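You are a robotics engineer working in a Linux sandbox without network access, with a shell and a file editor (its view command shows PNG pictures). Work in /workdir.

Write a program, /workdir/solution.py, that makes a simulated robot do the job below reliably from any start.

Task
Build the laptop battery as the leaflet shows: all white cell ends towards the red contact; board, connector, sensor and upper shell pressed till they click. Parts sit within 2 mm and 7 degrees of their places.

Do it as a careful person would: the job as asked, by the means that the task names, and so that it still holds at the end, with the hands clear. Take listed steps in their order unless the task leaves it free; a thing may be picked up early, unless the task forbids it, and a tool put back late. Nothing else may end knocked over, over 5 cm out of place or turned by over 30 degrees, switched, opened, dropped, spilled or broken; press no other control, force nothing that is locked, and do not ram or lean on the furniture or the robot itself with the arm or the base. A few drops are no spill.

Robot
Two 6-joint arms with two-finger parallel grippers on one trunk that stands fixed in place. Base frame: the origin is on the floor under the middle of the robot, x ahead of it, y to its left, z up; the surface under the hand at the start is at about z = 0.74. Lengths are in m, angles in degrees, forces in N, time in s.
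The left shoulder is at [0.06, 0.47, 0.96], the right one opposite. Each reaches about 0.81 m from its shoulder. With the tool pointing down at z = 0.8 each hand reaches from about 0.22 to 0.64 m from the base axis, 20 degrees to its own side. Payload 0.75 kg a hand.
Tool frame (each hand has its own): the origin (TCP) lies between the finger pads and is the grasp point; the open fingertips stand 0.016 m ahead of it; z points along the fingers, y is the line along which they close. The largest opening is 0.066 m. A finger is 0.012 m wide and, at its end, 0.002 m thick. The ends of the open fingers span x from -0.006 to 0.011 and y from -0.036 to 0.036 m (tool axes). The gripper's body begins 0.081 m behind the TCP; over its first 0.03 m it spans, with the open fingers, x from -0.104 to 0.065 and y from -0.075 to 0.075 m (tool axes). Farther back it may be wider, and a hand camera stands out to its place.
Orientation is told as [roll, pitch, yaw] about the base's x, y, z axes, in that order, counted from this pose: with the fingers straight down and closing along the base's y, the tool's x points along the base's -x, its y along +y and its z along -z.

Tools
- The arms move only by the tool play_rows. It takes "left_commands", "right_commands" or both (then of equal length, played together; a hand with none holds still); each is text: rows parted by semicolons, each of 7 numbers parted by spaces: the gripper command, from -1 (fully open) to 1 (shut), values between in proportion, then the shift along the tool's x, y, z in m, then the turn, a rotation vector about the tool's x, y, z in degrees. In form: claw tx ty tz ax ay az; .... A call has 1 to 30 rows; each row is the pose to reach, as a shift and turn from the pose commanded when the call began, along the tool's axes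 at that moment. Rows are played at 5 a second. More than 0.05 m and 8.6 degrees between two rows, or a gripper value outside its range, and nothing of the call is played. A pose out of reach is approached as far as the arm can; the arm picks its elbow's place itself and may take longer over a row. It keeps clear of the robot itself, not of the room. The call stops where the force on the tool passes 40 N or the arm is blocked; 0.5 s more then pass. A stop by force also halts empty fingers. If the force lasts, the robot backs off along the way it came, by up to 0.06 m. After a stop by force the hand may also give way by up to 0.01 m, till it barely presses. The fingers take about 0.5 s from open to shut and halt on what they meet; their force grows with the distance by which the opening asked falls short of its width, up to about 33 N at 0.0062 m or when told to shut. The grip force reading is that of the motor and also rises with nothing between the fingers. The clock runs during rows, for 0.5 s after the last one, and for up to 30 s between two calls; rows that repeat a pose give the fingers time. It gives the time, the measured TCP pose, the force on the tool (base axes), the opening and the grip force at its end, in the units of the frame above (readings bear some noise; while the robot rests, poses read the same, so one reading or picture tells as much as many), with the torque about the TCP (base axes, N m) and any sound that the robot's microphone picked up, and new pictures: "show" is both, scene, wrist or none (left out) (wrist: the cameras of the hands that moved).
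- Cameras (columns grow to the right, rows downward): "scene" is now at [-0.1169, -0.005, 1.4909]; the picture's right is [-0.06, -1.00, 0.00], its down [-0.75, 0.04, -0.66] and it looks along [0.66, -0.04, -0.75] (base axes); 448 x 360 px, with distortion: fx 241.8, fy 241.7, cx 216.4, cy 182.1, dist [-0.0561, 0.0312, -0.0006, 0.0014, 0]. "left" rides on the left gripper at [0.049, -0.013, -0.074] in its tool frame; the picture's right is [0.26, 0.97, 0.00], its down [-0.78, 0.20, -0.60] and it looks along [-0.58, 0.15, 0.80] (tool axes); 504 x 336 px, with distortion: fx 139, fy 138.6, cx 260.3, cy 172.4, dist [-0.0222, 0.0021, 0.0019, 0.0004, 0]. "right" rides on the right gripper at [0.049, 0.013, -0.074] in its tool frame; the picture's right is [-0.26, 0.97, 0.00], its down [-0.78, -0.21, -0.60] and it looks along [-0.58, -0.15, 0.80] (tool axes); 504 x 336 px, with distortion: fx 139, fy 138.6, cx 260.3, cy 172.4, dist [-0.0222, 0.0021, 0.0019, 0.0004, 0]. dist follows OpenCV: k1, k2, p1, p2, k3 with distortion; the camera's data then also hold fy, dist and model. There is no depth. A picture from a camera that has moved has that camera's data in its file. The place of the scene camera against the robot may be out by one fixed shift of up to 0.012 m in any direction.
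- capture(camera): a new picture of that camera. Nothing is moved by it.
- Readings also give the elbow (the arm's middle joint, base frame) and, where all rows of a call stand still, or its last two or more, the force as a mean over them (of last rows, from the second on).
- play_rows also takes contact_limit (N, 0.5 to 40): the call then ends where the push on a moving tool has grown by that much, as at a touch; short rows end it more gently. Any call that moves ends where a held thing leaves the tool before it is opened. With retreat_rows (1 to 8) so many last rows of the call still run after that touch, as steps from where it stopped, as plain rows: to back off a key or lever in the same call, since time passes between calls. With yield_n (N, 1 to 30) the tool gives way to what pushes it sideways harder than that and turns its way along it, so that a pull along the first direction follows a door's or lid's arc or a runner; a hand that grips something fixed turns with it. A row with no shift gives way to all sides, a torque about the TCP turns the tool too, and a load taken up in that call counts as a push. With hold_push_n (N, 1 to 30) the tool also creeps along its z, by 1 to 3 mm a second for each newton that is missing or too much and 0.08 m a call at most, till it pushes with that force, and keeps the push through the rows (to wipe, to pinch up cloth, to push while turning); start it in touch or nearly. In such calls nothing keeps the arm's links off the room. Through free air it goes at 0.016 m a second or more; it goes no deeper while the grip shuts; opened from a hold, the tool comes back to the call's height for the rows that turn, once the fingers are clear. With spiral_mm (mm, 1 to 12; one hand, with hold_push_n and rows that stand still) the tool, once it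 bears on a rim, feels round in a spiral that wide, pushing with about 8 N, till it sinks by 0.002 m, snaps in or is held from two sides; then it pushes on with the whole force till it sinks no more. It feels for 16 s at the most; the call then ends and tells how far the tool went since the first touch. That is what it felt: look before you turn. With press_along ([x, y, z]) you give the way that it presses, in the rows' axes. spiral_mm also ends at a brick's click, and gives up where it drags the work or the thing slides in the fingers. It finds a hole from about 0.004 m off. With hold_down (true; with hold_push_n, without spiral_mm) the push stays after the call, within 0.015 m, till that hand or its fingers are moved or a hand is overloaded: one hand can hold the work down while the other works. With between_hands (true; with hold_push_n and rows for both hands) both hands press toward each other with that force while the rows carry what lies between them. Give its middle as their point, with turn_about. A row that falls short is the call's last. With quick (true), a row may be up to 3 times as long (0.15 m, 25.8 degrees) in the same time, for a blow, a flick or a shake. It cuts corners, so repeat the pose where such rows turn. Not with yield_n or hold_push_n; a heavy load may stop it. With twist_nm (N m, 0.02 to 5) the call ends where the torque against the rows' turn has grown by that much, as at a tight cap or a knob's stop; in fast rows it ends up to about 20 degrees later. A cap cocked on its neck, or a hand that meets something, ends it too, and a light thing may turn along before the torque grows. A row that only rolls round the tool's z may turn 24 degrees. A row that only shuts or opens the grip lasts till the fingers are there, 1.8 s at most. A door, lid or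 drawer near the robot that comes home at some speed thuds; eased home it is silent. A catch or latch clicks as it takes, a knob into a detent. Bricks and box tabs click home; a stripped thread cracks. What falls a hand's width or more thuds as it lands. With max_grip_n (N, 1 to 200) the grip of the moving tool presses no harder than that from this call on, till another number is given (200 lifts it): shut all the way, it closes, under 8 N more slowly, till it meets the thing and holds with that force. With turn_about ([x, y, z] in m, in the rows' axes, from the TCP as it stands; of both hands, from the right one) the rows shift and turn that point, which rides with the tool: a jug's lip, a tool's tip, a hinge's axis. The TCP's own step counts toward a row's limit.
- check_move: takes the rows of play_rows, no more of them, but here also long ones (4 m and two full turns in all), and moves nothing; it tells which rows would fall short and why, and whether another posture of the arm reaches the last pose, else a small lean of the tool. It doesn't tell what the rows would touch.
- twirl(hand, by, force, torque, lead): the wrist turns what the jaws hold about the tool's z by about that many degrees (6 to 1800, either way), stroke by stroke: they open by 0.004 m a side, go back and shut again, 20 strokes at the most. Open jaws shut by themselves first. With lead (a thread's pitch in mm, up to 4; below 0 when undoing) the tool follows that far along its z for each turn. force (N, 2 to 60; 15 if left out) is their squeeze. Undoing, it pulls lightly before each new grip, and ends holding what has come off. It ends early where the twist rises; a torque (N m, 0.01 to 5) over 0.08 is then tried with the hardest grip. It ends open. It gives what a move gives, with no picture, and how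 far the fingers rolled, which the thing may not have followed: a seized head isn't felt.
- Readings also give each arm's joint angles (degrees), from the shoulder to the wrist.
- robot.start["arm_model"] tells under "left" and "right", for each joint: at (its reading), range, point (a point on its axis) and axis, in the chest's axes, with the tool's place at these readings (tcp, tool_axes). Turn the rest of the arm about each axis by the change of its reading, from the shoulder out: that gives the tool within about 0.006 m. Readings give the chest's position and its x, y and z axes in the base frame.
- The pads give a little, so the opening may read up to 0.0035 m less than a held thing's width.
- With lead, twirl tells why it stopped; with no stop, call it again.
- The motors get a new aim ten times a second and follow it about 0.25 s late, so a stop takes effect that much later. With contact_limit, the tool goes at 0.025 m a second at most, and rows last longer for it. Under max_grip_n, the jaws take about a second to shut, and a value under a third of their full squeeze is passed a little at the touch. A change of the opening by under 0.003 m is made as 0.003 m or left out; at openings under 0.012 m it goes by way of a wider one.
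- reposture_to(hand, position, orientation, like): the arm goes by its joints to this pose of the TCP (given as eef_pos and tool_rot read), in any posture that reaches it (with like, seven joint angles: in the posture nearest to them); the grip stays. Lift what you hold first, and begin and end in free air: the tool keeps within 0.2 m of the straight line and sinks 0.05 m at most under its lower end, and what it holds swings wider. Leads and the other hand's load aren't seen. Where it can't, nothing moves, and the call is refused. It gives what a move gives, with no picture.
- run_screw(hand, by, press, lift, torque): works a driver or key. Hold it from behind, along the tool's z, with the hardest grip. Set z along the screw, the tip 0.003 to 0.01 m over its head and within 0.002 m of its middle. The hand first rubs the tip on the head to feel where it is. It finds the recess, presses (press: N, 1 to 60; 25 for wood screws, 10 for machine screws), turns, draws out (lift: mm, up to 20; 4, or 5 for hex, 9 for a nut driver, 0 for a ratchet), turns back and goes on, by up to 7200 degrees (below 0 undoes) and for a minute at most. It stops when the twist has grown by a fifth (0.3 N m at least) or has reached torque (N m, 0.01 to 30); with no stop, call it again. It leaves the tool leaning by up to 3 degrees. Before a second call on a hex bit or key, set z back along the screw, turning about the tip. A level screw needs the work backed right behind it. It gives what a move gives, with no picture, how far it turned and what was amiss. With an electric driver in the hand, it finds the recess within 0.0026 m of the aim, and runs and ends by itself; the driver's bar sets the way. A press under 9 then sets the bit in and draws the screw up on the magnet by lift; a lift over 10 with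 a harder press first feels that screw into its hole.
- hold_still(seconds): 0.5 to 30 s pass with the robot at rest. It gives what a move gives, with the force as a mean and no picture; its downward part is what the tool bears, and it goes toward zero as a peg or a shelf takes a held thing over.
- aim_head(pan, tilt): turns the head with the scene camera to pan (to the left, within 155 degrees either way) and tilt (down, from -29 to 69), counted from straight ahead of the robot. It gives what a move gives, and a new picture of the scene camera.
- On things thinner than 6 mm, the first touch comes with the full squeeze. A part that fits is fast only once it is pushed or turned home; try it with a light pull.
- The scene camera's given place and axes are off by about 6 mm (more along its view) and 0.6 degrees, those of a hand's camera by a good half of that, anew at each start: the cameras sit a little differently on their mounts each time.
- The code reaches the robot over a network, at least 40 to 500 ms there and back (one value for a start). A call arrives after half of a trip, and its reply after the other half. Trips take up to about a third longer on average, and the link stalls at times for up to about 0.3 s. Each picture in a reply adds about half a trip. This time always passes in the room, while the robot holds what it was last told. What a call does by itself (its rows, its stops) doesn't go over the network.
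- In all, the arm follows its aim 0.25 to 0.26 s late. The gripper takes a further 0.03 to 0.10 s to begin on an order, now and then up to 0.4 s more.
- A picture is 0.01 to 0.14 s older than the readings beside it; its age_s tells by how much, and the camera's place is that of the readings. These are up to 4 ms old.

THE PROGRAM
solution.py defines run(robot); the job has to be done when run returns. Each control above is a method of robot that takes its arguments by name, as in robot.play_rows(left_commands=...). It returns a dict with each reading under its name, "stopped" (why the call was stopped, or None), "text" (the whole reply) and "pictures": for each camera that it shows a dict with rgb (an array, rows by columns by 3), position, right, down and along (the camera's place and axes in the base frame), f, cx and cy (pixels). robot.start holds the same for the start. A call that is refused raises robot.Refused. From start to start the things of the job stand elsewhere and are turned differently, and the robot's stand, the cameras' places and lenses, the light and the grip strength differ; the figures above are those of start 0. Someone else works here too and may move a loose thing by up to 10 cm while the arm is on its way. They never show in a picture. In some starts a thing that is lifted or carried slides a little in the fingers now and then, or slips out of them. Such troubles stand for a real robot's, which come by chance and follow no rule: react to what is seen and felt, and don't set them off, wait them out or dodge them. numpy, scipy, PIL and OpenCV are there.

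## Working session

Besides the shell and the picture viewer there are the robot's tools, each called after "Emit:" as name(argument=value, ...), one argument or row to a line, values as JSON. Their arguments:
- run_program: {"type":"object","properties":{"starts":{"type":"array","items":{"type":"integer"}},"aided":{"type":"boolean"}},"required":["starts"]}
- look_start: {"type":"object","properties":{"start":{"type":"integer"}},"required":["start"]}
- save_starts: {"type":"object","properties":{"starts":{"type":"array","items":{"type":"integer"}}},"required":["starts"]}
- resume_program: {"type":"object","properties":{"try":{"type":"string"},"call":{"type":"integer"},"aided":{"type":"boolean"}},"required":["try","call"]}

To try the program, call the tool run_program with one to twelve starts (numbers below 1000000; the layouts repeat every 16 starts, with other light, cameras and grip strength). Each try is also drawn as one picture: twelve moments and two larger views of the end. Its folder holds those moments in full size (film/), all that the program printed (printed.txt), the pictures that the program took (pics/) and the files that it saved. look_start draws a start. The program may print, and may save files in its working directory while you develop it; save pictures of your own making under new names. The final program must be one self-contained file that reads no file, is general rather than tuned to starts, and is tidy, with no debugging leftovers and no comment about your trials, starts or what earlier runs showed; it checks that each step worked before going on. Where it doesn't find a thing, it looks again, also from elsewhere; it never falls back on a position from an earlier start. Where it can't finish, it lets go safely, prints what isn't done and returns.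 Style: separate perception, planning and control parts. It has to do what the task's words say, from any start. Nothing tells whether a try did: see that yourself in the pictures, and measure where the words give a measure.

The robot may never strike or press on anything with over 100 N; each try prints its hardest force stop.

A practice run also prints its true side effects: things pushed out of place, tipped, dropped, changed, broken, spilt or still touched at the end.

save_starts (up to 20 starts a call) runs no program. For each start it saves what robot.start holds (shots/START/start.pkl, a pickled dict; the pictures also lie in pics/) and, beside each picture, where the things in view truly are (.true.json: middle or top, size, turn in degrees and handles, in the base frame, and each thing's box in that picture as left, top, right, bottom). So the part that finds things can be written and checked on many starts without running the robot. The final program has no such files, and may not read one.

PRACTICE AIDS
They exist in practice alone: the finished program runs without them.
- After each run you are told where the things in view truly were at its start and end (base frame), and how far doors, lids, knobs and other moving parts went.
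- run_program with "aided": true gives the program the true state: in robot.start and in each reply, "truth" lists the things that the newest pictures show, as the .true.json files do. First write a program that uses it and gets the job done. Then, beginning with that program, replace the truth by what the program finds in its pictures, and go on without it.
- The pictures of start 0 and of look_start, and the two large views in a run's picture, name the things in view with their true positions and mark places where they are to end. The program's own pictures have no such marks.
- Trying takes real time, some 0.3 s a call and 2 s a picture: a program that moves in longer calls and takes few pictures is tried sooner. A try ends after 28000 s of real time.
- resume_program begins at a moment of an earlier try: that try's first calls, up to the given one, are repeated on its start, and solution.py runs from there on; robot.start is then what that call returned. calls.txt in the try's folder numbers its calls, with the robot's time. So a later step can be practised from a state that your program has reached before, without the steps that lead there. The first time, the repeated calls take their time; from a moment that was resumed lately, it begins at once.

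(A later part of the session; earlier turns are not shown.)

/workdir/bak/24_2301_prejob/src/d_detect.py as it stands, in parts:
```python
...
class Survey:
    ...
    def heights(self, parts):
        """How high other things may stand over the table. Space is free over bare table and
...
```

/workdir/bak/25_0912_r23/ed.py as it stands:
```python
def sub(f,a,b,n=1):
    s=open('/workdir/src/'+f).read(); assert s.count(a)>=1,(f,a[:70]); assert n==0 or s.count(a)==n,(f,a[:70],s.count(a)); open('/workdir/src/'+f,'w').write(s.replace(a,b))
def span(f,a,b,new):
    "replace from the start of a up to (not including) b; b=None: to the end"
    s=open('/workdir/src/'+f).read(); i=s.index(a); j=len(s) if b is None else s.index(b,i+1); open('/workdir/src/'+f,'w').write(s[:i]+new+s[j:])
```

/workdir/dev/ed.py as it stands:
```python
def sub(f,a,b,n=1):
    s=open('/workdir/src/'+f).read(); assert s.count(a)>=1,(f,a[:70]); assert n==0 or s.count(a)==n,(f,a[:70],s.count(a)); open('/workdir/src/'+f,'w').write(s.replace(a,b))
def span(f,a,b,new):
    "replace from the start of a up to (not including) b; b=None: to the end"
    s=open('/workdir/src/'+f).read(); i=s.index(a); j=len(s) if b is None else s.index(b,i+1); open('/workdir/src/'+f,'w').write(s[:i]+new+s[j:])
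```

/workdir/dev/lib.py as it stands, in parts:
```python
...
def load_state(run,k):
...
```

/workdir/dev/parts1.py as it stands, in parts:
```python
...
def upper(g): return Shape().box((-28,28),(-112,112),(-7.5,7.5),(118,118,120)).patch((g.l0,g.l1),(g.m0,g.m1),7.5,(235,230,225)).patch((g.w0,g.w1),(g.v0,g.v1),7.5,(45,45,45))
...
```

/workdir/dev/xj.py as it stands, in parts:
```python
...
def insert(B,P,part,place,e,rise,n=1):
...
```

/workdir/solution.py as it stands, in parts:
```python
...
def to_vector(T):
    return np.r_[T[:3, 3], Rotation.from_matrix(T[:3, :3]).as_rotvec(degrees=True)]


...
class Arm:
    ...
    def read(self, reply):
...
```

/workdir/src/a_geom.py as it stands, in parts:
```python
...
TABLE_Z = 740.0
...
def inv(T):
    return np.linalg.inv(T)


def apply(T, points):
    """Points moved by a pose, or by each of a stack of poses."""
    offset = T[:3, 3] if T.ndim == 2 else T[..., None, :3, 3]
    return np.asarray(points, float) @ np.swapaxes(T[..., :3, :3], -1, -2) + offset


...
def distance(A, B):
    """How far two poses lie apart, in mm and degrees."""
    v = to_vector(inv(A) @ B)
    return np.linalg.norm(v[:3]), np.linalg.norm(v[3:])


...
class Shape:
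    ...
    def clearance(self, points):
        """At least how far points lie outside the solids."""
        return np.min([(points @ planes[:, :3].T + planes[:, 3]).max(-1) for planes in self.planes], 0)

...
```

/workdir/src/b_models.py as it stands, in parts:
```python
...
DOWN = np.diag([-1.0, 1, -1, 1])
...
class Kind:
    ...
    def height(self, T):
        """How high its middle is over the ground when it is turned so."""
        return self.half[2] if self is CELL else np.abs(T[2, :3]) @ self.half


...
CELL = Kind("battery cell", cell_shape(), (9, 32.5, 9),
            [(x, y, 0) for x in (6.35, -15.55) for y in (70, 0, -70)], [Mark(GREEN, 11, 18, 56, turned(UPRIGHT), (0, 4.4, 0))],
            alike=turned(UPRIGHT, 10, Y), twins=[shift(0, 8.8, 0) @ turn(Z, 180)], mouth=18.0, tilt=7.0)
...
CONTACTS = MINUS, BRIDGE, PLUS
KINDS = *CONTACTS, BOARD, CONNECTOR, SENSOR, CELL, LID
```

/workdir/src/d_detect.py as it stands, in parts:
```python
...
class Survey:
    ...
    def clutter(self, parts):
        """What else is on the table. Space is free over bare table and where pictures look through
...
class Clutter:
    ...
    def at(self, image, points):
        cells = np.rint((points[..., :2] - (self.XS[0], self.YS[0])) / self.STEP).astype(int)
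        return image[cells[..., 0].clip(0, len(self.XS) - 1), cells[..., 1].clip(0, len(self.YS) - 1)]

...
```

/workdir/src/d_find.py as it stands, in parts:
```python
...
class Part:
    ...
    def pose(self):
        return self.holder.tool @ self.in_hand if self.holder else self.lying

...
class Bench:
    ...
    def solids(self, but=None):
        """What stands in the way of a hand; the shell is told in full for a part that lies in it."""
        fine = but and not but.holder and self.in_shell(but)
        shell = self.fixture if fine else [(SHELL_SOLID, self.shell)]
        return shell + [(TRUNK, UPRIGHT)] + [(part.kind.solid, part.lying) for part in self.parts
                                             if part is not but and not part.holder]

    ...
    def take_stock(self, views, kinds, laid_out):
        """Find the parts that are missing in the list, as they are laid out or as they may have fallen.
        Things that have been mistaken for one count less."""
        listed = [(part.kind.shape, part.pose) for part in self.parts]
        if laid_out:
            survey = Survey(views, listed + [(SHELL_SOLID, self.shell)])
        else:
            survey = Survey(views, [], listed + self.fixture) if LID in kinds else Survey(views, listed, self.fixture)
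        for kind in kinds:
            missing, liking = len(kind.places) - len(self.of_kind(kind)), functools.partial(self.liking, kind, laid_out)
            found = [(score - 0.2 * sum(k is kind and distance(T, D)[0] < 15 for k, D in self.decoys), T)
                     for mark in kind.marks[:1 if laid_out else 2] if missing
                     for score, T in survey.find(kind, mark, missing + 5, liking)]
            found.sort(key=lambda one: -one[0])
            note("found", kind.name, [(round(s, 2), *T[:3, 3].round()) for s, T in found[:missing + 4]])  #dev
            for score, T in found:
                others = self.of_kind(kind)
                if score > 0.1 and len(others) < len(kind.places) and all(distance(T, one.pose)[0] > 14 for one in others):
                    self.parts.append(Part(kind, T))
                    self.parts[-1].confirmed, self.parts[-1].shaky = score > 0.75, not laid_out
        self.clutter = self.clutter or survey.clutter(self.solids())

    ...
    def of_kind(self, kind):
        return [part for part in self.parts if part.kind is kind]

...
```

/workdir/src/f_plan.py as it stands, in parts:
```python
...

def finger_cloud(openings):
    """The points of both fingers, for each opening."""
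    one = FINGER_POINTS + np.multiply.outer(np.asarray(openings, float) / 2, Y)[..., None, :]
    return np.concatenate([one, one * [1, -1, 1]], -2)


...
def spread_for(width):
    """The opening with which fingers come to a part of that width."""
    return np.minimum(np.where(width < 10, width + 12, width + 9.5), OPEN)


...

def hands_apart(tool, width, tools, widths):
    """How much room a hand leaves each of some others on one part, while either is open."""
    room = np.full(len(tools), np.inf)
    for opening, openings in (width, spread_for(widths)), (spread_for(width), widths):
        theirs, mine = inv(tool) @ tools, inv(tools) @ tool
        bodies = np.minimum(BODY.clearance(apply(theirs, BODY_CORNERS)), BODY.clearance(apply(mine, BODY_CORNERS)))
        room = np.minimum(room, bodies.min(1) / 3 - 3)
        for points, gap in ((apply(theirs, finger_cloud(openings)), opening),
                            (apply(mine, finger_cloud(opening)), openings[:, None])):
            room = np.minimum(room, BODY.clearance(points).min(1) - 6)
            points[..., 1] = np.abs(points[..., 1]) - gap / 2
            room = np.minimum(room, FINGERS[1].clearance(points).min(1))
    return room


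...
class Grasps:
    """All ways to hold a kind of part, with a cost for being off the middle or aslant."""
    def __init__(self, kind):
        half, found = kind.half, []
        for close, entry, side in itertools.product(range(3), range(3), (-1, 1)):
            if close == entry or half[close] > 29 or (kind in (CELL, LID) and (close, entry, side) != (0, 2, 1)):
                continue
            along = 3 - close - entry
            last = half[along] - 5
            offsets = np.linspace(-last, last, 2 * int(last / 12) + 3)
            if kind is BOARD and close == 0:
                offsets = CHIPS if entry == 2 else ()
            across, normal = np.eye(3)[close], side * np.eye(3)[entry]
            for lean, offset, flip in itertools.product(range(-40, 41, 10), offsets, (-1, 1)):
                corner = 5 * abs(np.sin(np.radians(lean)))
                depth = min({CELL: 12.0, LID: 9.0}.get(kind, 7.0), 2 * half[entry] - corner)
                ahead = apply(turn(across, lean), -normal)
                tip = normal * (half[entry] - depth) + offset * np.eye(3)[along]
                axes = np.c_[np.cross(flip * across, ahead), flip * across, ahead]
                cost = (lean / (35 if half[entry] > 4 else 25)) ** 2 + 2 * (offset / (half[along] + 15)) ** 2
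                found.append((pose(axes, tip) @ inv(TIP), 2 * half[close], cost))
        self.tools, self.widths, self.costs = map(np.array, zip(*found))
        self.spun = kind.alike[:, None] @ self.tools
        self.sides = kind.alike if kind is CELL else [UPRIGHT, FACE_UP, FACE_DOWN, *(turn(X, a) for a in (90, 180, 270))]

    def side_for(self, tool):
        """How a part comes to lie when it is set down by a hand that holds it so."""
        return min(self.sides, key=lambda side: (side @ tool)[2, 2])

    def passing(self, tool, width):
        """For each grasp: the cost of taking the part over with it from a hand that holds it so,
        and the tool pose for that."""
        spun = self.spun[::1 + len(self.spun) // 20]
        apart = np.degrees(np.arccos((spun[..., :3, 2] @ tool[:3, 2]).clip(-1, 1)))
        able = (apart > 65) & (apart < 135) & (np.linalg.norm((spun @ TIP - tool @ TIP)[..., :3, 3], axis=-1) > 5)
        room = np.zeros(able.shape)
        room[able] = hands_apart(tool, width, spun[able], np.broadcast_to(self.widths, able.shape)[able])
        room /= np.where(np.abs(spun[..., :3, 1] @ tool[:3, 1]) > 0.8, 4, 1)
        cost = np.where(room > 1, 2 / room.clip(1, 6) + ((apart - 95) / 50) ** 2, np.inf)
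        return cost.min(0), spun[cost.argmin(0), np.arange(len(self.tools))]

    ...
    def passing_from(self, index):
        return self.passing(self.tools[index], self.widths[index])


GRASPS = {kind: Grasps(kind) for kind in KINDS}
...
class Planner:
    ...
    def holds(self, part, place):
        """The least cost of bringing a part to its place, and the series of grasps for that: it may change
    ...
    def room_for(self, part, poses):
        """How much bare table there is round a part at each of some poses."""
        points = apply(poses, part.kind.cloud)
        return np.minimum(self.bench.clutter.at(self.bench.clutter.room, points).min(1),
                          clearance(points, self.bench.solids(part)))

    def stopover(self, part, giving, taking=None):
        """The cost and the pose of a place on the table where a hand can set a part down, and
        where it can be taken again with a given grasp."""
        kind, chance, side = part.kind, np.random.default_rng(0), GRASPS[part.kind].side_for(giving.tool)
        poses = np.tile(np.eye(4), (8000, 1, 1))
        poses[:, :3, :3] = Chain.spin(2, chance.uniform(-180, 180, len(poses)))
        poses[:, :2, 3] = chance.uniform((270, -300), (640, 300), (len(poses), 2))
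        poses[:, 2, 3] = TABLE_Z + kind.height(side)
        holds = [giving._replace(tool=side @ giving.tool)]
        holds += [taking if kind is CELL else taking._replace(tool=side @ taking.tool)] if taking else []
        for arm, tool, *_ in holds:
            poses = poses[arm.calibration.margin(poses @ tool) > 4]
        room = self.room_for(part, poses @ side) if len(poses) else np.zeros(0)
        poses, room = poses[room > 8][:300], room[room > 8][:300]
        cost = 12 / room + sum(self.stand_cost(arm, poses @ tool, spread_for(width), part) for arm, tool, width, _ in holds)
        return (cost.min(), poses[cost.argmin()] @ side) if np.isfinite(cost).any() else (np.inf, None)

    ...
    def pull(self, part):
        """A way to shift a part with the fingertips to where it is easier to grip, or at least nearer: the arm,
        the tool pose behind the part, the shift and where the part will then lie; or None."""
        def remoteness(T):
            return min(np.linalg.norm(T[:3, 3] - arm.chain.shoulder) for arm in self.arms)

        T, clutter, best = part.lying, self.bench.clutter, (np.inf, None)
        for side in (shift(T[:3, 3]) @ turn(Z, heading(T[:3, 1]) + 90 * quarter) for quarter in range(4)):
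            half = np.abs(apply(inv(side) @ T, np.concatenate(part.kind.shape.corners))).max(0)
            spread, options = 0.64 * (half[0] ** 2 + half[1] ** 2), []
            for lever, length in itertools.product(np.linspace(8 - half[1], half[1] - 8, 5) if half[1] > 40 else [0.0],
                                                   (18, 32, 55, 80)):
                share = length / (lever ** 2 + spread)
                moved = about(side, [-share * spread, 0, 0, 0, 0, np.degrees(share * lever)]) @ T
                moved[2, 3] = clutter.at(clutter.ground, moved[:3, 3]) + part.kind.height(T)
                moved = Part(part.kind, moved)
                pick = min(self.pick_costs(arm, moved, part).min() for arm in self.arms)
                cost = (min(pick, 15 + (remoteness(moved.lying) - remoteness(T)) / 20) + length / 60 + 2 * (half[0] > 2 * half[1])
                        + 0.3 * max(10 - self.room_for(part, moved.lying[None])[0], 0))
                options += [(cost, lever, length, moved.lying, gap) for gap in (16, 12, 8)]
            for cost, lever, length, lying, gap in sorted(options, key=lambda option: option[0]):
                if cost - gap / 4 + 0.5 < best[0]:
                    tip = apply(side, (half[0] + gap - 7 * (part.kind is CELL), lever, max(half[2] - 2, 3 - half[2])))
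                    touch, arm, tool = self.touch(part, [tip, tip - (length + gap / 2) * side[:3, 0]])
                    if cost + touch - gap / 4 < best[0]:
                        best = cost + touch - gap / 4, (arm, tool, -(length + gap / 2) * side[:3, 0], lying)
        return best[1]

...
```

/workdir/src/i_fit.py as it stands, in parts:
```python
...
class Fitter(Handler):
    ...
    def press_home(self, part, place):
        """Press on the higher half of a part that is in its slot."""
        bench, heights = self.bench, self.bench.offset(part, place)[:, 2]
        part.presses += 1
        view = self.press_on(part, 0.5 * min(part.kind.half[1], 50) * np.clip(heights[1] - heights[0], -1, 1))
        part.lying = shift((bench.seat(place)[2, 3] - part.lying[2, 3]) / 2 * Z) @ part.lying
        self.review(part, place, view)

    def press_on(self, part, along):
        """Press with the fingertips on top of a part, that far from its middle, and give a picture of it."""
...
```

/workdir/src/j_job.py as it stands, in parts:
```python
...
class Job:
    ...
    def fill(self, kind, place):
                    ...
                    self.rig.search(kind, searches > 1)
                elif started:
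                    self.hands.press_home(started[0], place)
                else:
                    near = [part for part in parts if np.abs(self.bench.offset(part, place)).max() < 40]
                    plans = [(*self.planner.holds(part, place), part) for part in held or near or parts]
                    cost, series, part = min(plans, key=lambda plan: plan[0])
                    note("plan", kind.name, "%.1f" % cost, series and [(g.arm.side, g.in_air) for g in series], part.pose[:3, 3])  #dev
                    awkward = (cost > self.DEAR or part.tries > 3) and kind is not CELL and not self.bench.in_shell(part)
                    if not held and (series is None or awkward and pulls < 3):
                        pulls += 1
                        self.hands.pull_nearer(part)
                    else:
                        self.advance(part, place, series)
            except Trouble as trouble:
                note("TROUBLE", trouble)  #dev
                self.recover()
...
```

```bash
cd /workdir; python3 - <<'E'
import sys; sys.path.insert(0,'dev')
from ed import *
sub('f_plan.py',"last = half[along] - 5\n","last = half[along] - (8.5 if kind is CELL else 5)\n")
sub('f_plan.py',"if half[1] > 40 else [0.0]","if half[1] > 30 else [0.0]")
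sub('f_plan.py','''        """How much bare table there is round a part at each of some poses."""
        points = apply(poses, part.kind.cloud)
        return np.minimum(self.bench.clutter.at(self.bench.clutter.room, points).min(1),
                          clearance(points, self.bench.solids(part)))
''','''        """How much bare table there is round a part at each of some poses. A lost part may still be where it was."""
        points, lost = apply(poses, part.kind.cloud), [(kind.solid, T) for kind, T in self.bench.decoys]
        return np.minimum(self.bench.clutter.at(self.bench.clutter.room, points).min(1),
                          clearance(points, self.bench.solids(part) + lost))
''')
sub('f_plan.py','''        where it can be taken again with a given grasp."""
        kind, chance, side = part.kind, np.random.default_rng(0), GRASPS[part.kind].side_for(giving.tool)
''','''        where it can be taken again with a given grasp. If it is only to be got rid of, it may be let go askew."""
        kind, chance, side = part.kind, np.random.default_rng(0), GRASPS[part.kind].side_for(giving.tool)
        if not taking and (side @ giving.tool)[2, 2] > -0.75:
            side = pose((DOWN @ inv(giving.tool))[:3, :3], 0)
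        tips = apply(side @ giving.tool, finger_cloud(spread_for(giving.width)))
''')
sub('f_plan.py',"poses[:, 2, 3] = TABLE_Z + kind.height(side)\n","poses[:, 2, 3] = TABLE_Z + max(kind.height(side), -2.9 - tips[:, 2].min())\n")
sub('f_plan.py',"chance.uniform((270, -300), (640, 300)","chance.uniform((285, -300), (640, 300)")
sub('f_plan.py','def hands_apart(tool, width, tools, widths):','def hands_apart(tool, width, tools, widths, spare):')
sub('f_plan.py','bodies.min(1) / 3 - 3)','bodies.min(1) / 3 - 1.5 - spare)')
sub('f_plan.py','def passing(self, tool, width):','def passing(self, tool, width, spare=0.0):')
sub('f_plan.py','np.broadcast_to(self.widths, able.shape)[able])\n        room /=','np.broadcast_to(self.widths, able.shape)[able], spare)\n        room /=')
sub('f_plan.py','return self.passing(self.tools[index], self.widths[index])','return self.passing(self.tools[index], self.widths[index], SPARE_)')
sub('f_plan.py','def finger_cloud(','SPARE_ = 3.5\n\n\ndef finger_cloud(')
sub('j_job.py',"awkward = (cost > self.DEAR or part.tries > 3) and kind","awkward = (cost > self.DEAR or part.tries > 3 and kind not in CONTACTS) and kind")
sub('i_fit.py',"view = self.press_on(part, 0.5 * min(part.kind.half[1], 50) * np.clip(heights[1] - heights[0], -1, 1))",
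 "view = self.press_on(part, min(0.5 * part.kind.half[1], 25 * part.presses) * np.clip(heights[1] - heights[0], -1, 1))")
sub('d_find.py','''                others = self.of_kind(kind)
                if score > 0.1 and len(others) < len(kind.places) and all(distance(T, one.pose)[0] > 14 for one in others):
''','''                taken = [one for one in self.parts if one.kind is kind or one.confirmed and {kind, one.kind} < {*CONTACTS}]
                if (score > 0.1 and len(self.of_kind(kind)) < len(kind.places)
                        and all(distance(T, one.pose)[0] > 14 for one in taken)):
''')
E
grep -n "def pose" -A8 src/a_geom.py
cat > dev/plancmp.py <<'E'
from lib import *
import lib
runs=sorted(glob.glob('/workdir/runs/02[1-3]_*'))
done=set(); R={}
for spare in 1.5,3.5:
    lib.__dict__['SPARE_']=spare; Grasps.passing_from.cache_clear(); done=set()
    for d in runs:
        s=int(d.split('start')[1]); 
        if s%16 in done or not os.path.exists(d+'/st/13.pkl'): continue
        done.add(s%16)
        for k in 0,1,3,4,5,6:
            B,arms,P=load_state(os.path.basename(d),k)
            kind,place=[(kind, place) for kind in KINDS for place in kind.places][k]
            parts=[p for p in B.parts if p.kind is kind and p.place is None]
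            if not parts: continue
            c,se=min((P.holds(p,place) for p in parts),key=lambda x:x[0])
            R.setdefault((s,k),[]).append('%.1f %s'%(c,se and ''.join(g.arm.side[0].upper() if g.in_air else g.arm.side[0] for g in se)))
for k,v in R.items():
    if v[0]!=v[1]: print(k,v)
print(len(R))
E
time dev/py dev/plancmp.py; dev/py dev/t118.py | grep -v "^   "
```

```text
26:def pose(R=np.eye(3), t=(0, 0, 0)):
27-    T = np.eye(4)
28-    T[:3, :3], T[:3, 3] = R, t
29-    return T
30-
31-
32-def shift(*t):
33-    return pose(t=t[0] if len(t) == 1 else t)
34-
(110, 4) ['3.9 rL', '4.3 rL']
(111, 4) ['4.1 rL', '4.5 rL']
(111, 5) ['3.7 rL', '3.8 rL']
(112, 4) ['5.2 rL', '6.1 rL']
(115, 5) ['3.8 rL', '3.9 rL']
(115, 6) ['6.7 rL', '7.4 rlR']
(122, 4) ['8.6 rL', '9.0 rL']
(122, 5) ['5.2 rL', '5.4 rL']
(123, 4) ['7.5 rL', '7.9 rL']
(123, 5) ['5.9 lR', '6.0 lR']
(117, 4) ['3.8 rL', '4.1 rL']
(117, 5) ['5.8 rL', '5.9 rLR']
(130, 4) ['5.9 rL', '6.0 rLR']
(119, 4) ['3.8 rL', '4.1 rL']
(119, 5) ['6.4 rL', '6.4 rLR']
(120, 4) ['4.5 rL', '5.1 rL']
(124, 5) ['6.2 rLR', '6.3 rLR']
(125, 4) ['5.2 rL', '6.1 rL']
(129, 4) ['11.8 rL', '12.0 rL']
(129, 5) ['4.2 rL', '5.6 rL']
(129, 6) ['4.3 lR', '4.4 lR']
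(132, 4) ['8.1 rL', '8.5 rL']
89
lying 3.6344214039185925 [('right', False, np.float64(40.0), array([1.13, 0.  , 0.  ]), array([0.98, 0.  , 0.17]), array([0., 1., 0.])), ('left', True, np.float64(4.0), array([ 0. , -7.5,  2. ]), array([ 0.,  0., -1.]), array([-1.,  0.,  0.]))]
  before [ 2.74 -0.   -3.37] [ 1. -0. -0.] [0. 1. 0.] 3.0246633447979647 [('right', False), ('left', True)]
  after [ 2.44  0.01 -3.77] [ 1.   -0.01 -0.07] [0.01 1.   0.01] 3.909475818937663 [('right', False), ('left', True)]
lying 3.3059899610917824 [('right', False, np.float64(40.0), array([ 2., -0., -4.]), array([ 1., -0.,  0.]), array([-0., -1.,  0.])), ('left', True, np.float64(4.0), array([0., 0., 2.]), array([ 0.,  0., -1.]), array([-1.,  0.,  0.]))]
  before [ 2.93 -0.   -3.98] [1. 0. 0.] [-0.  1. -0.] 3.0055716624997517 [('right', False), ('left', True)]
  after [ 3.23  0.08 -3.32] [ 1.   -0.01 -0.08] [0.01 1.   0.01] 5.034903493595931 [('right', False), ('left', True)]
lying 3.2928798895740687 [('right', False, np.float64(40.0), array([ 2., -0., -4.]), array([ 1., -0.,  0.]), array([-0., -1.,  0.])), ('left', True, np.float64(4.0), array([0., 0., 2.]), array([ 0.,  0., -1.]), array([-1.,  0.,  0.]))]
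  before [ 3.21 -0.   -3.78] [ 1. -0.  0.] [0. 1. 0.] 3.024325617797552 [('right', False), ('left', True)]
  after [ 3.75  0.49 -4.  ] [ 0.99  0.04 -0.1 ] [-0.04  1.    0.03] 6.535866236462981 [('right', False), ('right', False), ('left', True)]
real	1m31.194s
user	1m29.563s
sys	0m1.472s
```

```bash
cd /workdir; python3 - <<'E'
import sys; sys.path.insert(0,'dev')
from ed import *
sub('f_plan.py','SPARE_ = 3.5\n\n\n','')
sub('f_plan.py','self.widths[index], SPARE_)','self.widths[index], 2.5)')
sub('f_plan.py','[:3, :3], 0)','[:3, :3])')
sub('f_plan.py','''        and the tool pose for that."""''','''        and the tool pose for that. Plans for later keep some room to spare."""''')
E
dev/save r24; dev/build; python3 -c "import ast;ast.parse(open('solution.py').read())"
```

```text
(no output)
```

Emit:
run_program(
  starts=[133,134,135,136,140,141,142,143,144,145,162,171],
  aided=true,
)

```text
start 133: the program ran to its end; ended at 1347 s after 562 calls; force stops 0; side effects: none; picture: runs/024_start133/film.png
truly, at the start (base frame, m): minus contact middle [0.361, -0.183, 0.755], turned -91.0 degrees; bridge contact middle [0.36, -0.231, 0.755], turned -91.0 degrees; bridge contact middle [0.427, -0.185, 0.755], turned -91.0 degrees; plus contact middle [0.426, -0.233, 0.755], turned -91.0 degrees; battery cell middle [0.462, 0.156, 0.749], turned 174.0 degrees; battery cell middle [0.303, 0.126, 0.749], turned -135.0 degrees; battery cell middle [0.638, 0.151, 0.749], turned -122.0 degrees; battery cell middle [0.468, 0.22, 0.755], turned -90.0 degrees; battery cell middle [0.324, 0.024, 0.749], turned 117.0 degrees; battery cell middle [0.658, 0.283, 0.749], turned 115.0 degrees; control board middle [0.344, -0.068, 0.743], turned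 135.0 degrees; connector middle [0.322, -0.261, 0.748], turned 171.0 degrees; heat sensor middle [0.393, -0.142, 0.743], turned 67.0 degrees; upper battery shell middle [0.565, -0.016, 0.747], turned -74.0 degrees; cell rest middle [0.448, 0.22, 0.745], turned -90.0 degrees; lower battery shell middle [0.448, 0.01, 0.746], turned -90.0 degrees
truly, at the end (base frame, m): upper battery shell middle [0.447, 0.011, 0.756], turned -90.0 degrees; red lead middle [0.352, -0.335, 0.742]; yellow lead middle [0.352, -0.455, 0.742]; white tray middle [0.418, 0.4, 0.757], turned -90.0 degrees; slim red plug middle [0.45, -0.36, 0.744], turned -90.0 degrees; wide yellow plug middle [0.451, -0.43, 0.744], turned -90.0 degrees; wide red plug middle [0.451, -0.31, 0.744], turned -90.0 degrees; slim yellow plug middle [0.45, -0.48, 0.744], turned -90.0 degrees; blue lead middle [0.352, -0.575, 0.742]; cell rest middle [0.448, 0.22, 0.745], turned -90.0 degrees; wide blue plug middle [0.451, -0.55, 0.744], turned -90.0 degrees; contact rest middle [0.452, -0.21, 0.745], turned -91.0 degrees; white phone middle [0.603, -0.392, 0.816], turned -90.0 degrees; pink phone middle [0.603, -0.474, 0.816], turned -90.0 degrees; slim blue plug middle [0.45, -0.6, 0.744], turned -90.0 degrees; dust brush middle [0.598, 0.4, 0.782], turned -90.0 degrees
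The battery is built.

start 134: the program ran to its end; ended at 1047 s after 517 calls; force stops 0; side effects: none; picture: runs/024_start134/film.png
truly, at the start (base frame, m): minus contact middle [0.352, -0.071, 0.755], turned -92.0 degrees; bridge contact middle [0.35, -0.119, 0.755], turned -92.0 degrees; bridge contact middle [0.417, -0.073, 0.755], turned -92.0 degrees; plus contact middle [0.416, -0.121, 0.755], turned -92.0 degrees; battery cell middle [0.312, 0.343, 0.749], turned 102.0 degrees; battery cell middle [0.483, 0.254, 0.749], turned -6.0 degrees; battery cell middle [0.433, 0.329, 0.755], turned 92.0 degrees; battery cell middle [0.623, 0.329, 0.749], turned -92.0 degrees; battery cell middle [0.304, 0.116, 0.749], turned -51.0 degrees; battery cell middle [0.379, 0.125, 0.749], turned 114.0 degrees; control board middle [0.334, 0.032, 0.743], turned -33.0 degrees; connector middle [0.571, 0.247, 0.743], turned -17.0 degrees; heat sensor middle [0.502, -0.187, 0.743], turned 65.0 degrees; upper battery shell middle [0.549, 0.103, 0.747], turned -88.0 degrees; lower battery shell middle [0.448, 0.11, 0.746], turned -90.0 degrees; cell rest middle [0.453, 0.33, 0.745], turned -88.0 degrees
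truly, at the end (base frame, m): connector middle [0.47, 0.055, 0.754], turned 90.0 degrees; upper battery shell middle [0.448, 0.11, 0.756], turned -90.0 degrees; yellow lead middle [0.352, -0.355, 0.742]; blue lead middle [0.352, -0.475, 0.742]; slim yellow plug middle [0.45, -0.38, 0.744], turned -90.0 degrees; cell rest middle [0.453, 0.33, 0.745], turned -88.0 degrees; wide yellow plug middle [0.45, -0.33, 0.744], turned -90.0 degrees; red lead middle [0.352, -0.235, 0.742]; white tray middle [0.418, 0.5, 0.757], turned -90.0 degrees; wide blue plug middle [0.45, -0.45, 0.744], turned -90.0 degrees; slim red plug middle [0.45, -0.26, 0.744], turned -90.0 degrees; slim blue plug middle [0.45, -0.5, 0.744], turned -90.0 degrees; wide red plug middle [0.45, -0.21, 0.744], turned -90.0 degrees; pink phone middle [0.603, -0.374, 0.816], turned -90.0 degrees; black phone middle [0.603, -0.456, 0.816], turned -90.0 degrees; white phone middle [0.603, -0.292, 0.816], turned -90.0 degrees
The battery is built.

start 135: the program ran to its end; ended at 1327 s after 713 calls; force stops 0; side effects: none; picture: runs/024_start135/film.png
truly, at the start (base frame, m): minus contact middle [0.301, -0.192, 0.755], turned -93.0 degrees; bridge contact middle [0.299, -0.24, 0.755], turned -93.0 degrees; bridge contact middle [0.367, -0.195, 0.755], turned -93.0 degrees; plus contact middle [0.365, -0.243, 0.755], turned -93.0 degrees; battery cell middle [0.332, 0.126, 0.749], turned -13.0 degrees; battery cell middle [0.355, 0.073, 0.749], turned -16.0 degrees; battery cell middle [0.428, 0.22, 0.755], turned 90.0 degrees; battery cell middle [0.46, 0.151, 0.749], turned 4.0 degrees; battery cell middle [0.298, 0.246, 0.752], turned 156.0 degrees; battery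 cell middle [0.626, 0.199, 0.749], turned 137.0 degrees; control board middle [0.331, -0.064, 0.743], turned 95.0 degrees; connector middle [0.597, -0.254, 0.743], turned -139.0 degrees; heat sensor middle [0.512, -0.116, 0.743], turned 153.0 degrees; upper battery shell middle [0.603, -0.014, 0.747], turned -89.0 degrees; contact rest middle [0.392, -0.22, 0.745], turned -93.0 degrees; cell rest middle [0.448, 0.22, 0.745], turned -90.0 degrees
truly, at the end (base frame, m): minus contact middle [0.443, 0.115, 0.751], turned 90.0 degrees; bridge contact middle [0.443, -0.025, 0.751], turned 90.0 degrees; bridge contact middle [0.443, 0.045, 0.751], turned 89.0 degrees; plus contact middle [0.443, -0.097, 0.751], turned -90.0 degrees; battery cell middle [0.454, -0.061, 0.751], turned -90.0 degrees; battery cell middle [0.454, 0.08, 0.751], turned -90.0 degrees; battery cell middle [0.453, 0.009, 0.751], turned -90.0 degrees; battery cell middle [0.431, 0.01, 0.751], turned -90.0 degrees; battery cell middle [0.432, 0.08, 0.751], turned -90.0 degrees; battery cell middle [0.432, -0.06, 0.751], turned -90.0 degrees; control board middle [0.469, 0.061, 0.751], turned 90.0 degrees; connector middle [0.469, -0.045, 0.755], turned 91.0 degrees; heat sensor middle [0.469, -0.081, 0.751], turned 90.0 degrees; upper battery shell middle [0.448, 0.01, 0.756], turned -90.0 degrees; red lead middle [0.352, -0.335, 0.742]; yellow lead middle [0.352, -0.455, 0.742]
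The battery is built.

start 136: the program ran to its end; ended at 1098 s after 537 calls; force stops 0; side effects: none; picture: runs/024_start136/film.png
truly, at the start (base frame, m): minus contact middle [0.424, -0.252, 0.755], turned -87.0 degrees; bridge contact middle [0.426, -0.299, 0.755], turned -87.0 degrees; bridge contact middle [0.49, -0.248, 0.755], turned -87.0 degrees; plus contact middle [0.492, -0.296, 0.755], turned -87.0 degrees; battery cell middle [0.335, 0.21, 0.755], turned 6.0 degrees; battery cell middle [0.311, -0.014, 0.749], turned 157.0 degrees; battery cell middle [0.465, 0.104, 0.749], turned 180.0 degrees; battery cell middle [0.338, 0.115, 0.754], turned 70.0 degrees; battery cell middle [0.287, 0.07, 0.749], turned 110.0 degrees; battery cell middle [0.623, 0.219, 0.749], turned 1.0 degrees; control board middle [0.31, -0.278, 0.743], turned 168.0 degrees; connector middle [0.328, -0.145, 0.743], turned -117.0 degrees; heat sensor middle [0.619, -0.172, 0.743], turned -116.0 degrees; upper battery shell middle [0.566, -0.02, 0.747], turned 90.0 degrees; cell rest middle [0.448, 0.17, 0.745], turned -90.0 degrees; lower battery shell middle [0.448, -0.04, 0.746], turned -90.0 degrees
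truly, at the end (base frame, m): bridge contact middle [0.444, -0.075, 0.751], turned 89.0 degrees; plus contact middle [0.443, -0.145, 0.751], turned -90.0 degrees; battery cell middle [0.455, -0.039, 0.751], turned -90.0 degrees; battery cell middle [0.432, -0.039, 0.751], turned -90.0 degrees; battery cell middle [0.455, -0.11, 0.751], turned -90.0 degrees; battery cell middle [0.433, -0.109, 0.751], turned -90.0 degrees; control board middle [0.47, 0.011, 0.751], turned 90.0 degrees; connector middle [0.47, -0.095, 0.754], turned 89.0 degrees; heat sensor middle [0.47, -0.131, 0.751], turned 89.0 degrees; upper battery shell middle [0.448, -0.04, 0.756], turned -90.0 degrees; red lead middle [0.352, -0.385, 0.742]; white tray middle [0.418, 0.35, 0.757], turned -90.0 degrees; yellow lead middle [0.352, -0.505, 0.742]; wide red plug middle [0.45, -0.36, 0.744], turned -90.0 degrees; slim red plug middle [0.45, -0.41, 0.744], turned -90.0 degrees; wide yellow plug middle [0.45, -0.48, 0.744], turned -90.0 degrees
The battery is built.

start 140: the program ran to its end; ended at 1435 s after 705 calls; force stops 0; side effects: none; picture: runs/024_start140/film.png
truly, at the start (base frame, m): minus contact middle [0.34, -0.241, 0.755], turned -81.0 degrees; bridge contact middle [0.348, -0.289, 0.755], turned -81.0 degrees; bridge contact middle [0.405, -0.231, 0.755], turned -81.0 degrees; plus contact middle [0.413, -0.278, 0.755], turned -81.0 degrees; battery cell middle [0.297, -0.008, 0.749], turned 89.0 degrees; battery cell middle [0.274, 0.142, 0.749], turned -80.0 degrees; battery cell middle [0.329, 0.069, 0.749], turned -151.0 degrees; battery cell middle [0.673, 0.179, 0.749], turned -157.0 degrees; battery cell middle [0.508, 0.17, 0.755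], turned -90.0 degrees; battery cell middle [0.453, 0.116, 0.755], turned 118.0 degrees; control board middle [0.359, -0.041, 0.743], turned 111.0 degrees; connector middle [0.342, -0.195, 0.747], turned 46.0 degrees; heat sensor middle [0.596, -0.219, 0.743], turned 26.0 degrees; upper battery shell middle [0.566, -0.026, 0.747], turned -101.0 degrees; lower battery shell middle [0.448, -0.04, 0.746], turned -90.0 degrees; red lead middle [0.352, -0.385, 0.742]
truly, at the end (base frame, m): bridge contact middle [0.443, -0.076, 0.751], turned 90.0 degrees; bridge contact middle [0.443, -0.005, 0.751], turned 90.0 degrees; plus contact middle [0.443, -0.145, 0.751], turned -90.0 degrees; battery cell middle [0.453, 0.03, 0.751], turned -90.0 degrees; battery cell middle [0.454, -0.04, 0.751], turned -90.0 degrees; battery cell middle [0.432, -0.11, 0.751], turned -90.0 degrees; battery cell middle [0.431, -0.041, 0.751], turned -90.0 degrees; battery cell middle [0.432, 0.029, 0.751], turned -90.0 degrees; battery cell middle [0.453, -0.111, 0.751], turned -90.0 degrees; control board middle [0.469, 0.01, 0.751], turned 90.0 degrees; connector middle [0.469, -0.096, 0.754], turned 89.0 degrees; heat sensor middle [0.469, -0.132, 0.751], turned 90.0 degrees; upper battery shell middle [0.448, -0.04, 0.756], turned -90.0 degrees; red lead middle [0.352, -0.385, 0.742]; white tray middle [0.418, 0.35, 0.757], turned -90.0 degrees; yellow lead middle [0.352, -0.505, 0.742]
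The battery is built.

start 141: the program ran to its end; ended at 1306 s after 611 calls; force stops 0; side effects: none; picture: runs/024_start141/film.png
truly, at the start (base frame, m): minus contact middle [0.392, -0.208, 0.755], turned -102.0 degrees; bridge contact middle [0.382, -0.255, 0.755], turned -102.0 degrees; bridge contact middle [0.456, -0.221, 0.755], turned -102.0 degrees; plus contact middle [0.447, -0.268, 0.755], turned -102.0 degrees; battery cell middle [0.308, 0.223, 0.749], turned -148.0 degrees; battery cell middle [0.409, 0.126, 0.755], turned -28.0 degrees; battery cell middle [0.31, -0.064, 0.749], turned 128.0 degrees; battery cell middle [0.374, -0.003, 0.749], turned 101.0 degrees; battery cell middle [0.585, 0.098, 0.749], turned 179.0 degrees; battery cell middle [0.305, 0.039, 0.749], turned 136.0 degrees; control board middle [0.535, -0.208, 0.749], turned 127.0 degrees; connector middle [0.611, -0.255, 0.748], turned 47.0 degrees; heat sensor middle [0.384, -0.074, 0.743], turned -68.0 degrees; upper battery shell middle [0.563, -0.04, 0.747], turned -90.0 degrees; wide red plug middle [0.45, -0.36, 0.744], turned -90.0 degrees; slim red plug middle [0.45, -0.41, 0.744], turned -90.0 degrees
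truly, at the end (base frame, m): minus contact middle [0.443, 0.065, 0.751], turned 90.0 degrees; bridge contact middle [0.443, -0.076, 0.751], turned 90.0 degrees; bridge contact middle [0.443, -0.005, 0.751], turned 90.0 degrees; plus contact middle [0.443, -0.146, 0.751], turned -90.0 degrees; battery cell middle [0.432, -0.04, 0.751], turned -90.0 degrees; battery cell middle [0.432, 0.03, 0.751], turned -90.0 degrees; battery cell middle [0.454, -0.04, 0.751], turned -90.0 degrees; battery cell middle [0.453, -0.11, 0.751], turned -90.0 degrees; battery cell middle [0.432, -0.11, 0.751], turned -90.0 degrees; battery cell middle [0.453, 0.03, 0.751], turned -90.0 degrees; control board middle [0.469, 0.011, 0.751], turned 90.0 degrees; connector middle [0.469, -0.096, 0.754], turned 91.0 degrees; heat sensor middle [0.469, -0.131, 0.751], turned 90.0 degrees; upper battery shell middle [0.448, -0.04, 0.756], turned -90.0 degrees; red lead middle [0.352, -0.385, 0.742]; white tray middle [0.418, 0.35, 0.757], turned -90.0 degrees
The battery is built.

start 142: the program ran to its end; ended at 1050 s after 521 calls; force stops 0; side effects: none; picture: runs/024_start142/film.png
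truly, at the start (base frame, m): minus contact middle [0.328, -0.087, 0.755], turned -81.0 degrees; bridge contact middle [0.336, -0.135, 0.755], turned -81.0 degrees; bridge contact middle [0.393, -0.077, 0.755], turned -81.0 degrees; plus contact middle [0.401, -0.124, 0.755], turned -81.0 degrees; battery cell middle [0.43, 0.297, 0.755], turned 99.0 degrees; battery cell middle [0.288, 0.329, 0.749], turned 25.0 degrees; battery cell middle [0.32, 0.097, 0.749], turned -83.0 degrees; battery cell middle [0.285, 0.164, 0.749], turned -166.0 degrees; battery cell middle [0.622, 0.315, 0.749], turned 45.0 degrees; battery cell middle [0.361, 0.234, 0.749], turned 80.0 degrees; control board middle [0.507, -0.223, 0.743], turned 29.0 degrees; connector middle [0.374, 0.04, 0.743], turned -47.0 degrees; upper battery shell middle [0.578, 0.119, 0.747], turned -102.0 degrees; lower battery shell middle [0.448, 0.11, 0.746], turned -90.0 degrees; cell rest middle [0.448, 0.32, 0.745], turned -90.0 degrees; contact rest middle [0.423, -0.096, 0.745], turned -81.0 degrees
truly, at the end (base frame, m): upper battery shell middle [0.448, 0.111, 0.756], turned -90.0 degrees; yellow lead middle [0.352, -0.355, 0.742]; blue lead middle [0.352, -0.475, 0.742]; cell rest middle [0.448, 0.32, 0.745], turned -90.0 degrees; slim yellow plug middle [0.45, -0.38, 0.744], turned -90.0 degrees; wide blue plug middle [0.451, -0.45, 0.744], turned -90.0 degrees; wide yellow plug middle [0.451, -0.33, 0.744], turned -90.0 degrees; red lead middle [0.352, -0.235, 0.742]; white tray middle [0.418, 0.5, 0.757], turned -90.0 degrees; slim blue plug middle [0.45, -0.5, 0.744], turned -90.0 degrees; pink phone middle [0.603, -0.374, 0.816], turned -90.0 degrees; black phone middle [0.603,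 -0.456, 0.816], turned -90.0 degrees; white phone middle [0.603, -0.291, 0.816], turned -90.0 degrees; swab tube middle [0.598, 0.425, 0.78], turned -90.0 degrees; green phone middle [0.603, -0.538, 0.816], turned -90.0 degrees; lower battery shell middle [0.448, 0.111, 0.746], turned -90.0 degrees
The battery is built.

start 143: the program ran to its end; ended at 1206 s after 554 calls; force stops 0; side effects: none; picture: runs/024_start143/film.png
truly, at the start (base frame, m): minus contact middle [0.338, -0.13, 0.755], turned -88.0 degrees; bridge contact middle [0.34, -0.178, 0.755], turned -88.0 degrees; bridge contact middle [0.404, -0.127, 0.755], turned -88.0 degrees; plus contact middle [0.406, -0.175, 0.755], turned -88.0 degrees; battery cell middle [0.613, 0.224, 0.749], turned -93.0 degrees; battery cell middle [0.348, 0.014, 0.749], turned -37.0 degrees; battery cell middle [0.593, 0.313, 0.749], turned -45.0 degrees; battery cell middle [0.339, 0.125, 0.749], turned -105.0 degrees; battery cell middle [0.451, 0.232, 0.755], turned 39.0 degrees; battery cell middle [0.508, 0.284, 0.755], turned 99.0 degrees; control board middle [0.481, -0.281, 0.746], turned -103.0 degrees; connector middle [0.283, -0.025, 0.743], turned 5.0 degrees; heat sensor middle [0.345, -0.061, 0.743], turned 100.0 degrees; upper battery shell middle [0.554, 0.06, 0.747], turned 93.0 degrees; cell rest middle [0.409, 0.268, 0.745], turned -81.0 degrees; contact rest middle [0.431, -0.15, 0.745], turned -88.0 degrees
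truly, at the end (base frame, m): connector middle [0.47, 0.005, 0.755], turned 91.0 degrees; upper battery shell middle [0.448, 0.06, 0.756], turned -90.0 degrees; yellow lead middle [0.352, -0.405, 0.742]; red lead middle [0.353, -0.285, 0.742]; blue lead middle [0.352, -0.525, 0.742]; cell rest middle [0.409, 0.268, 0.745], turned -81.0 degrees; white tray middle [0.418, 0.45, 0.757], turned -90.0 degrees; wide yellow plug middle [0.451, -0.38, 0.744], turned -90.0 degrees; slim yellow plug middle [0.45, -0.43, 0.744], turned -90.0 degrees; slim red plug middle [0.452, -0.309, 0.744], turned -90.0 degrees; wide blue plug middle [0.451, -0.5, 0.744], turned -90.0 degrees; wide red plug middle [0.45, -0.26, 0.744], turned -90.0 degrees; slim blue plug middle [0.45, -0.55, 0.744], turned -90.0 degrees; pink phone middle [0.603, -0.424, 0.816], turned -90.0 degrees; white phone middle [0.603, -0.342, 0.816], turned -90.0 degrees; swab tube middle [0.598, 0.375, 0.78], turned -91.0 degrees
The battery is built.

start 144: the program ran to its end; ended at 1257 s after 583 calls; force stops 0; side effects: none; picture: runs/024_start144/film.png
truly, at the start (base frame, m): minus contact middle [0.356, -0.234, 0.755], turned -92.0 degrees; bridge contact middle [0.354, -0.282, 0.755], turned -92.0 degrees; bridge contact middle [0.422, -0.237, 0.755], turned -92.0 degrees; plus contact middle [0.42, -0.285, 0.755], turned -92.0 degrees; battery cell middle [0.295, 0.164, 0.749], turned -115.0 degrees; battery cell middle [0.345, -0.05, 0.749], turned 151.0 degrees; battery cell middle [0.45, 0.186, 0.755], turned 93.0 degrees; battery cell middle [0.659, 0.077, 0.749], turned -94.0 degrees; battery cell middle [0.324, 0.027, 0.749], turned 70.0 degrees; battery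 cell middle [0.614, 0.176, 0.752], turned -45.0 degrees; control board middle [0.363, -0.311, 0.749], turned -174.0 degrees; connector middle [0.298, -0.125, 0.743], turned -122.0 degrees; heat sensor middle [0.658, -0.179, 0.743], turned 39.0 degrees; upper battery shell middle [0.581, -0.06, 0.747], turned -84.0 degrees; contact rest middle [0.447, -0.262, 0.745], turned -92.0 degrees; wide red plug middle [0.45, -0.36, 0.744], turned -90.0 degrees
truly, at the end (base frame, m): minus contact middle [0.444, 0.065, 0.751], turned 90.0 degrees; bridge contact middle [0.443, -0.075, 0.751], turned 90.0 degrees; bridge contact middle [0.444, -0.005, 0.751], turned 89.0 degrees; plus contact middle [0.443, -0.147, 0.751], turned -90.0 degrees; battery cell middle [0.433, 0.03, 0.751], turned -90.0 degrees; battery cell middle [0.455, -0.04, 0.751], turned -90.0 degrees; battery cell middle [0.454, -0.11, 0.751], turned -90.0 degrees; battery cell middle [0.433, -0.11, 0.751], turned -90.0 degrees; battery cell middle [0.455, 0.03, 0.751], turned -90.0 degrees; battery cell middle [0.433, -0.04, 0.751], turned -90.0 degrees; control board middle [0.47, 0.011, 0.751], turned 90.0 degrees; connector middle [0.469, -0.096, 0.754], turned 90.0 degrees; heat sensor middle [0.469, -0.131, 0.751], turned 90.0 degrees; upper battery shell middle [0.581, -0.06, 0.747], turned -84.0 degrees; red lead middle [0.352, -0.385, 0.742]; white tray middle [0.418, 0.35, 0.757], turned -90.0 degrees
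Stopped: the parts do not stay in their places.
Not done: battery cell, upper battery shell.

start 145: the program ran to its end; ended at 1114 s after 633 calls; force stops 1, the hardest at 40 N; side effects: pack connector is still touched; picture: runs/024_start145/film.png
truly, at the start (base frame, m): minus contact middle [0.383, -0.114, 0.755], turned -97.0 degrees; bridge contact middle [0.378, -0.162, 0.755], turned -97.0 degrees; bridge contact middle [0.449, -0.122, 0.755], turned -97.0 degrees; plus contact middle [0.443, -0.169, 0.755], turned -97.0 degrees; battery cell middle [0.362, 0.009, 0.749], turned -24.0 degrees; battery cell middle [0.348, 0.262, 0.755], turned -88.0 degrees; battery cell middle [0.652, 0.174, 0.749], turned -104.0 degrees; battery cell middle [0.342, 0.123, 0.749], turned 15.0 degrees; battery cell middle [0.28, 0.186, 0.749], turned -87.0 degrees; battery cell middle [0.3, 0.281, 0.749], turned 85.0 degrees; control board middle [0.592, -0.121, 0.749], turned -30.0 degrees; connector middle [0.3, -0.188, 0.743], turned -46.0 degrees; heat sensor middle [0.283, 0.004, 0.743], turned -120.0 degrees; upper battery shell middle [0.563, 0.052, 0.747], turned -93.0 degrees; contact rest middle [0.472, -0.148, 0.745], turned -97.0 degrees; red lead middle [0.352, -0.285, 0.742]
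truly, at the end (base frame, m): minus contact middle [0.19, 0.004, 0.746], turned -31.0 degrees; bridge contact middle [0.312, -0.067, 0.757], turned 150.0 degrees; bridge contact middle [0.252, -0.032, 0.752], turned -30.0 degrees; plus contact middle [0.372, -0.102, 0.763], turned 150.0 degrees; battery cell middle [0.362, 0.009, 0.749], turned -24.0 degrees; battery cell middle [0.348, 0.262, 0.755], turned -88.0 degrees; battery cell middle [0.652, 0.174, 0.749], turned -104.0 degrees; battery cell middle [0.342, 0.123, 0.749], turned 15.0 degrees; battery cell middle [0.28, 0.186, 0.749], turned -87.0 degrees; battery cell middle [0.3, 0.281, 0.749], turned 85.0 degrees; control board middle [0.251, -0.001, 0.752], turned 150.0 degrees; connector middle [0.479, 0.009, 0.799], turned 91.0 degrees; heat sensor middle [0.283, 0.004, 0.743], turned -120.0 degrees; upper battery shell middle [0.538, 0.036, 0.747], turned -89.0 degrees; contact rest middle [0.472, -0.149, 0.745], turned -96.0 degrees; lower battery shell middle [0.285, -0.045, 0.749], turned -30.0 degrees
out of time

start 162: the program ran to its end; ended at 1230 s after 587 calls; force stops 0; side effects: none; picture: runs/024_start162/film.png
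truly, at the start (base frame, m): minus contact middle [0.328, -0.295, 0.755], turned -89.0 degrees; bridge contact middle [0.329, -0.343, 0.755], turned -89.0 degrees; bridge contact middle [0.394, -0.294, 0.755], turned -89.0 degrees; plus contact middle [0.395, -0.342, 0.755], turned -89.0 degrees; battery cell middle [0.394, 0.054, 0.749], turned 179.0 degrees; battery cell middle [0.282, 0.135, 0.749], turned -77.0 degrees; battery cell middle [0.361, -0.065, 0.749], turned -135.0 degrees; battery cell middle [0.628, -0.053, 0.749], turned -88.0 degrees; battery cell middle [0.34, -0.167, 0.749], turned 152.0 degrees; battery cell middle [0.666, 0.144, 0.749], turned 115.0 degrees; control board middle [0.528, -0.418, 0.743], turned 120.0 degrees; connector middle [0.631, -0.214, 0.743], turned -105.0 degrees; heat sensor middle [0.304, -0.048, 0.743], turned 49.0 degrees; upper battery shell middle [0.533, -0.071, 0.747], turned -86.0 degrees; wide red plug middle [0.45, -0.41, 0.744], turned -90.0 degrees; slim red plug middle [0.45, -0.46, 0.744], turned -90.0 degrees
truly, at the end (base frame, m): minus contact middle [0.443, 0.015, 0.751], turned 90.0 degrees; bridge contact middle [0.443, -0.126, 0.751], turned -90.0 degrees; bridge contact middle [0.443, -0.055, 0.751], turned 90.0 degrees; plus contact middle [0.443, -0.196, 0.751], turned -90.0 degrees; battery cell middle [0.432, -0.02, 0.751], turned -90.0 degrees; battery cell middle [0.454, -0.161, 0.751], turned -90.0 degrees; battery cell middle [0.454, -0.02, 0.751], turned -90.0 degrees; battery cell middle [0.432, -0.09, 0.751], turned -90.0 degrees; battery cell middle [0.454, -0.09, 0.751], turned -90.0 degrees; battery cell middle [0.433, -0.161, 0.751], turned -90.0 degrees; control board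 middle [0.469, -0.039, 0.751], turned 90.0 degrees; connector middle [0.47, -0.145, 0.754], turned 91.0 degrees; heat sensor middle [0.47, -0.181, 0.751], turned 90.0 degrees; upper battery shell middle [0.448, -0.09, 0.756], turned -90.0 degrees; red lead middle [0.352, -0.435, 0.742]; contact rest middle [0.421, -0.319, 0.745], turned -88.0 degrees
The battery is built.

start 171: the program ran to its end; ended at 1474 s after 694 calls; force stops 0; side effects: none; picture: runs/024_start171/film.png
truly, at the start (base frame, m): minus contact middle [0.405, -0.114, 0.755], turned -98.0 degrees; bridge contact middle [0.399, -0.162, 0.755], turned -98.0 degrees; bridge contact middle [0.471, -0.124, 0.755], turned -98.0 degrees; plus contact middle [0.464, -0.171, 0.755], turned -98.0 degrees; battery cell middle [0.355, 0.105, 0.749], turned 2.0 degrees; battery cell middle [0.644, 0.218, 0.752], turned 153.0 degrees; battery cell middle [0.437, 0.101, 0.749], turned -84.0 degrees; battery cell middle [0.331, 0.295, 0.749], turned 178.0 degrees; battery cell middle [0.4, -0.01, 0.749], turned 124.0 degrees; battery cell middle [0.71, 0.33, 0.749], turned 96.0 degrees; control board middle [0.645, -0.131, 0.747], turned -139.0 degrees; connector middle [0.423, 0.174, 0.743], turned 65.0 degrees; heat sensor middle [0.356, -0.279, 0.743], turned -1.0 degrees; upper battery shell middle [0.592, 0.063, 0.747], turned -92.0 degrees; red lead middle [0.402, -0.285, 0.742]; contact rest middle [0.493, -0.151, 0.745], turned -98.0 degrees
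truly, at the end (base frame, m): connector middle [0.519, 0.006, 0.754], turned 91.0 degrees; upper battery shell middle [0.498, 0.061, 0.756], turned -90.0 degrees; yellow lead middle [0.402, -0.405, 0.742]; red lead middle [0.402, -0.285, 0.742]; blue lead middle [0.402, -0.525, 0.742]; white tray middle [0.468, 0.45, 0.757], turned -90.0 degrees; wide yellow plug middle [0.501, -0.38, 0.744], turned -90.0 degrees; cell rest middle [0.498, 0.27, 0.745], turned -90.0 degrees; slim red plug middle [0.5, -0.31, 0.744], turned -90.0 degrees; wide blue plug middle [0.501, -0.5, 0.744], turned -90.0 degrees; wide red plug middle [0.501, -0.26, 0.744], turned -90.0 degrees; slim blue plug middle [0.5, -0.55, 0.744], turned -90.0 degrees; pink phone middle [0.653, -0.424, 0.816], turned -90.0 degrees; white phone middle [0.653, -0.342, 0.816], turned -90.0 degrees; contact rest middle [0.493, -0.151, 0.745], turned -98.0 degrees; swab tube middle [0.65, 0.375, 0.78], turned -89.0 degrees
The battery is built.
```

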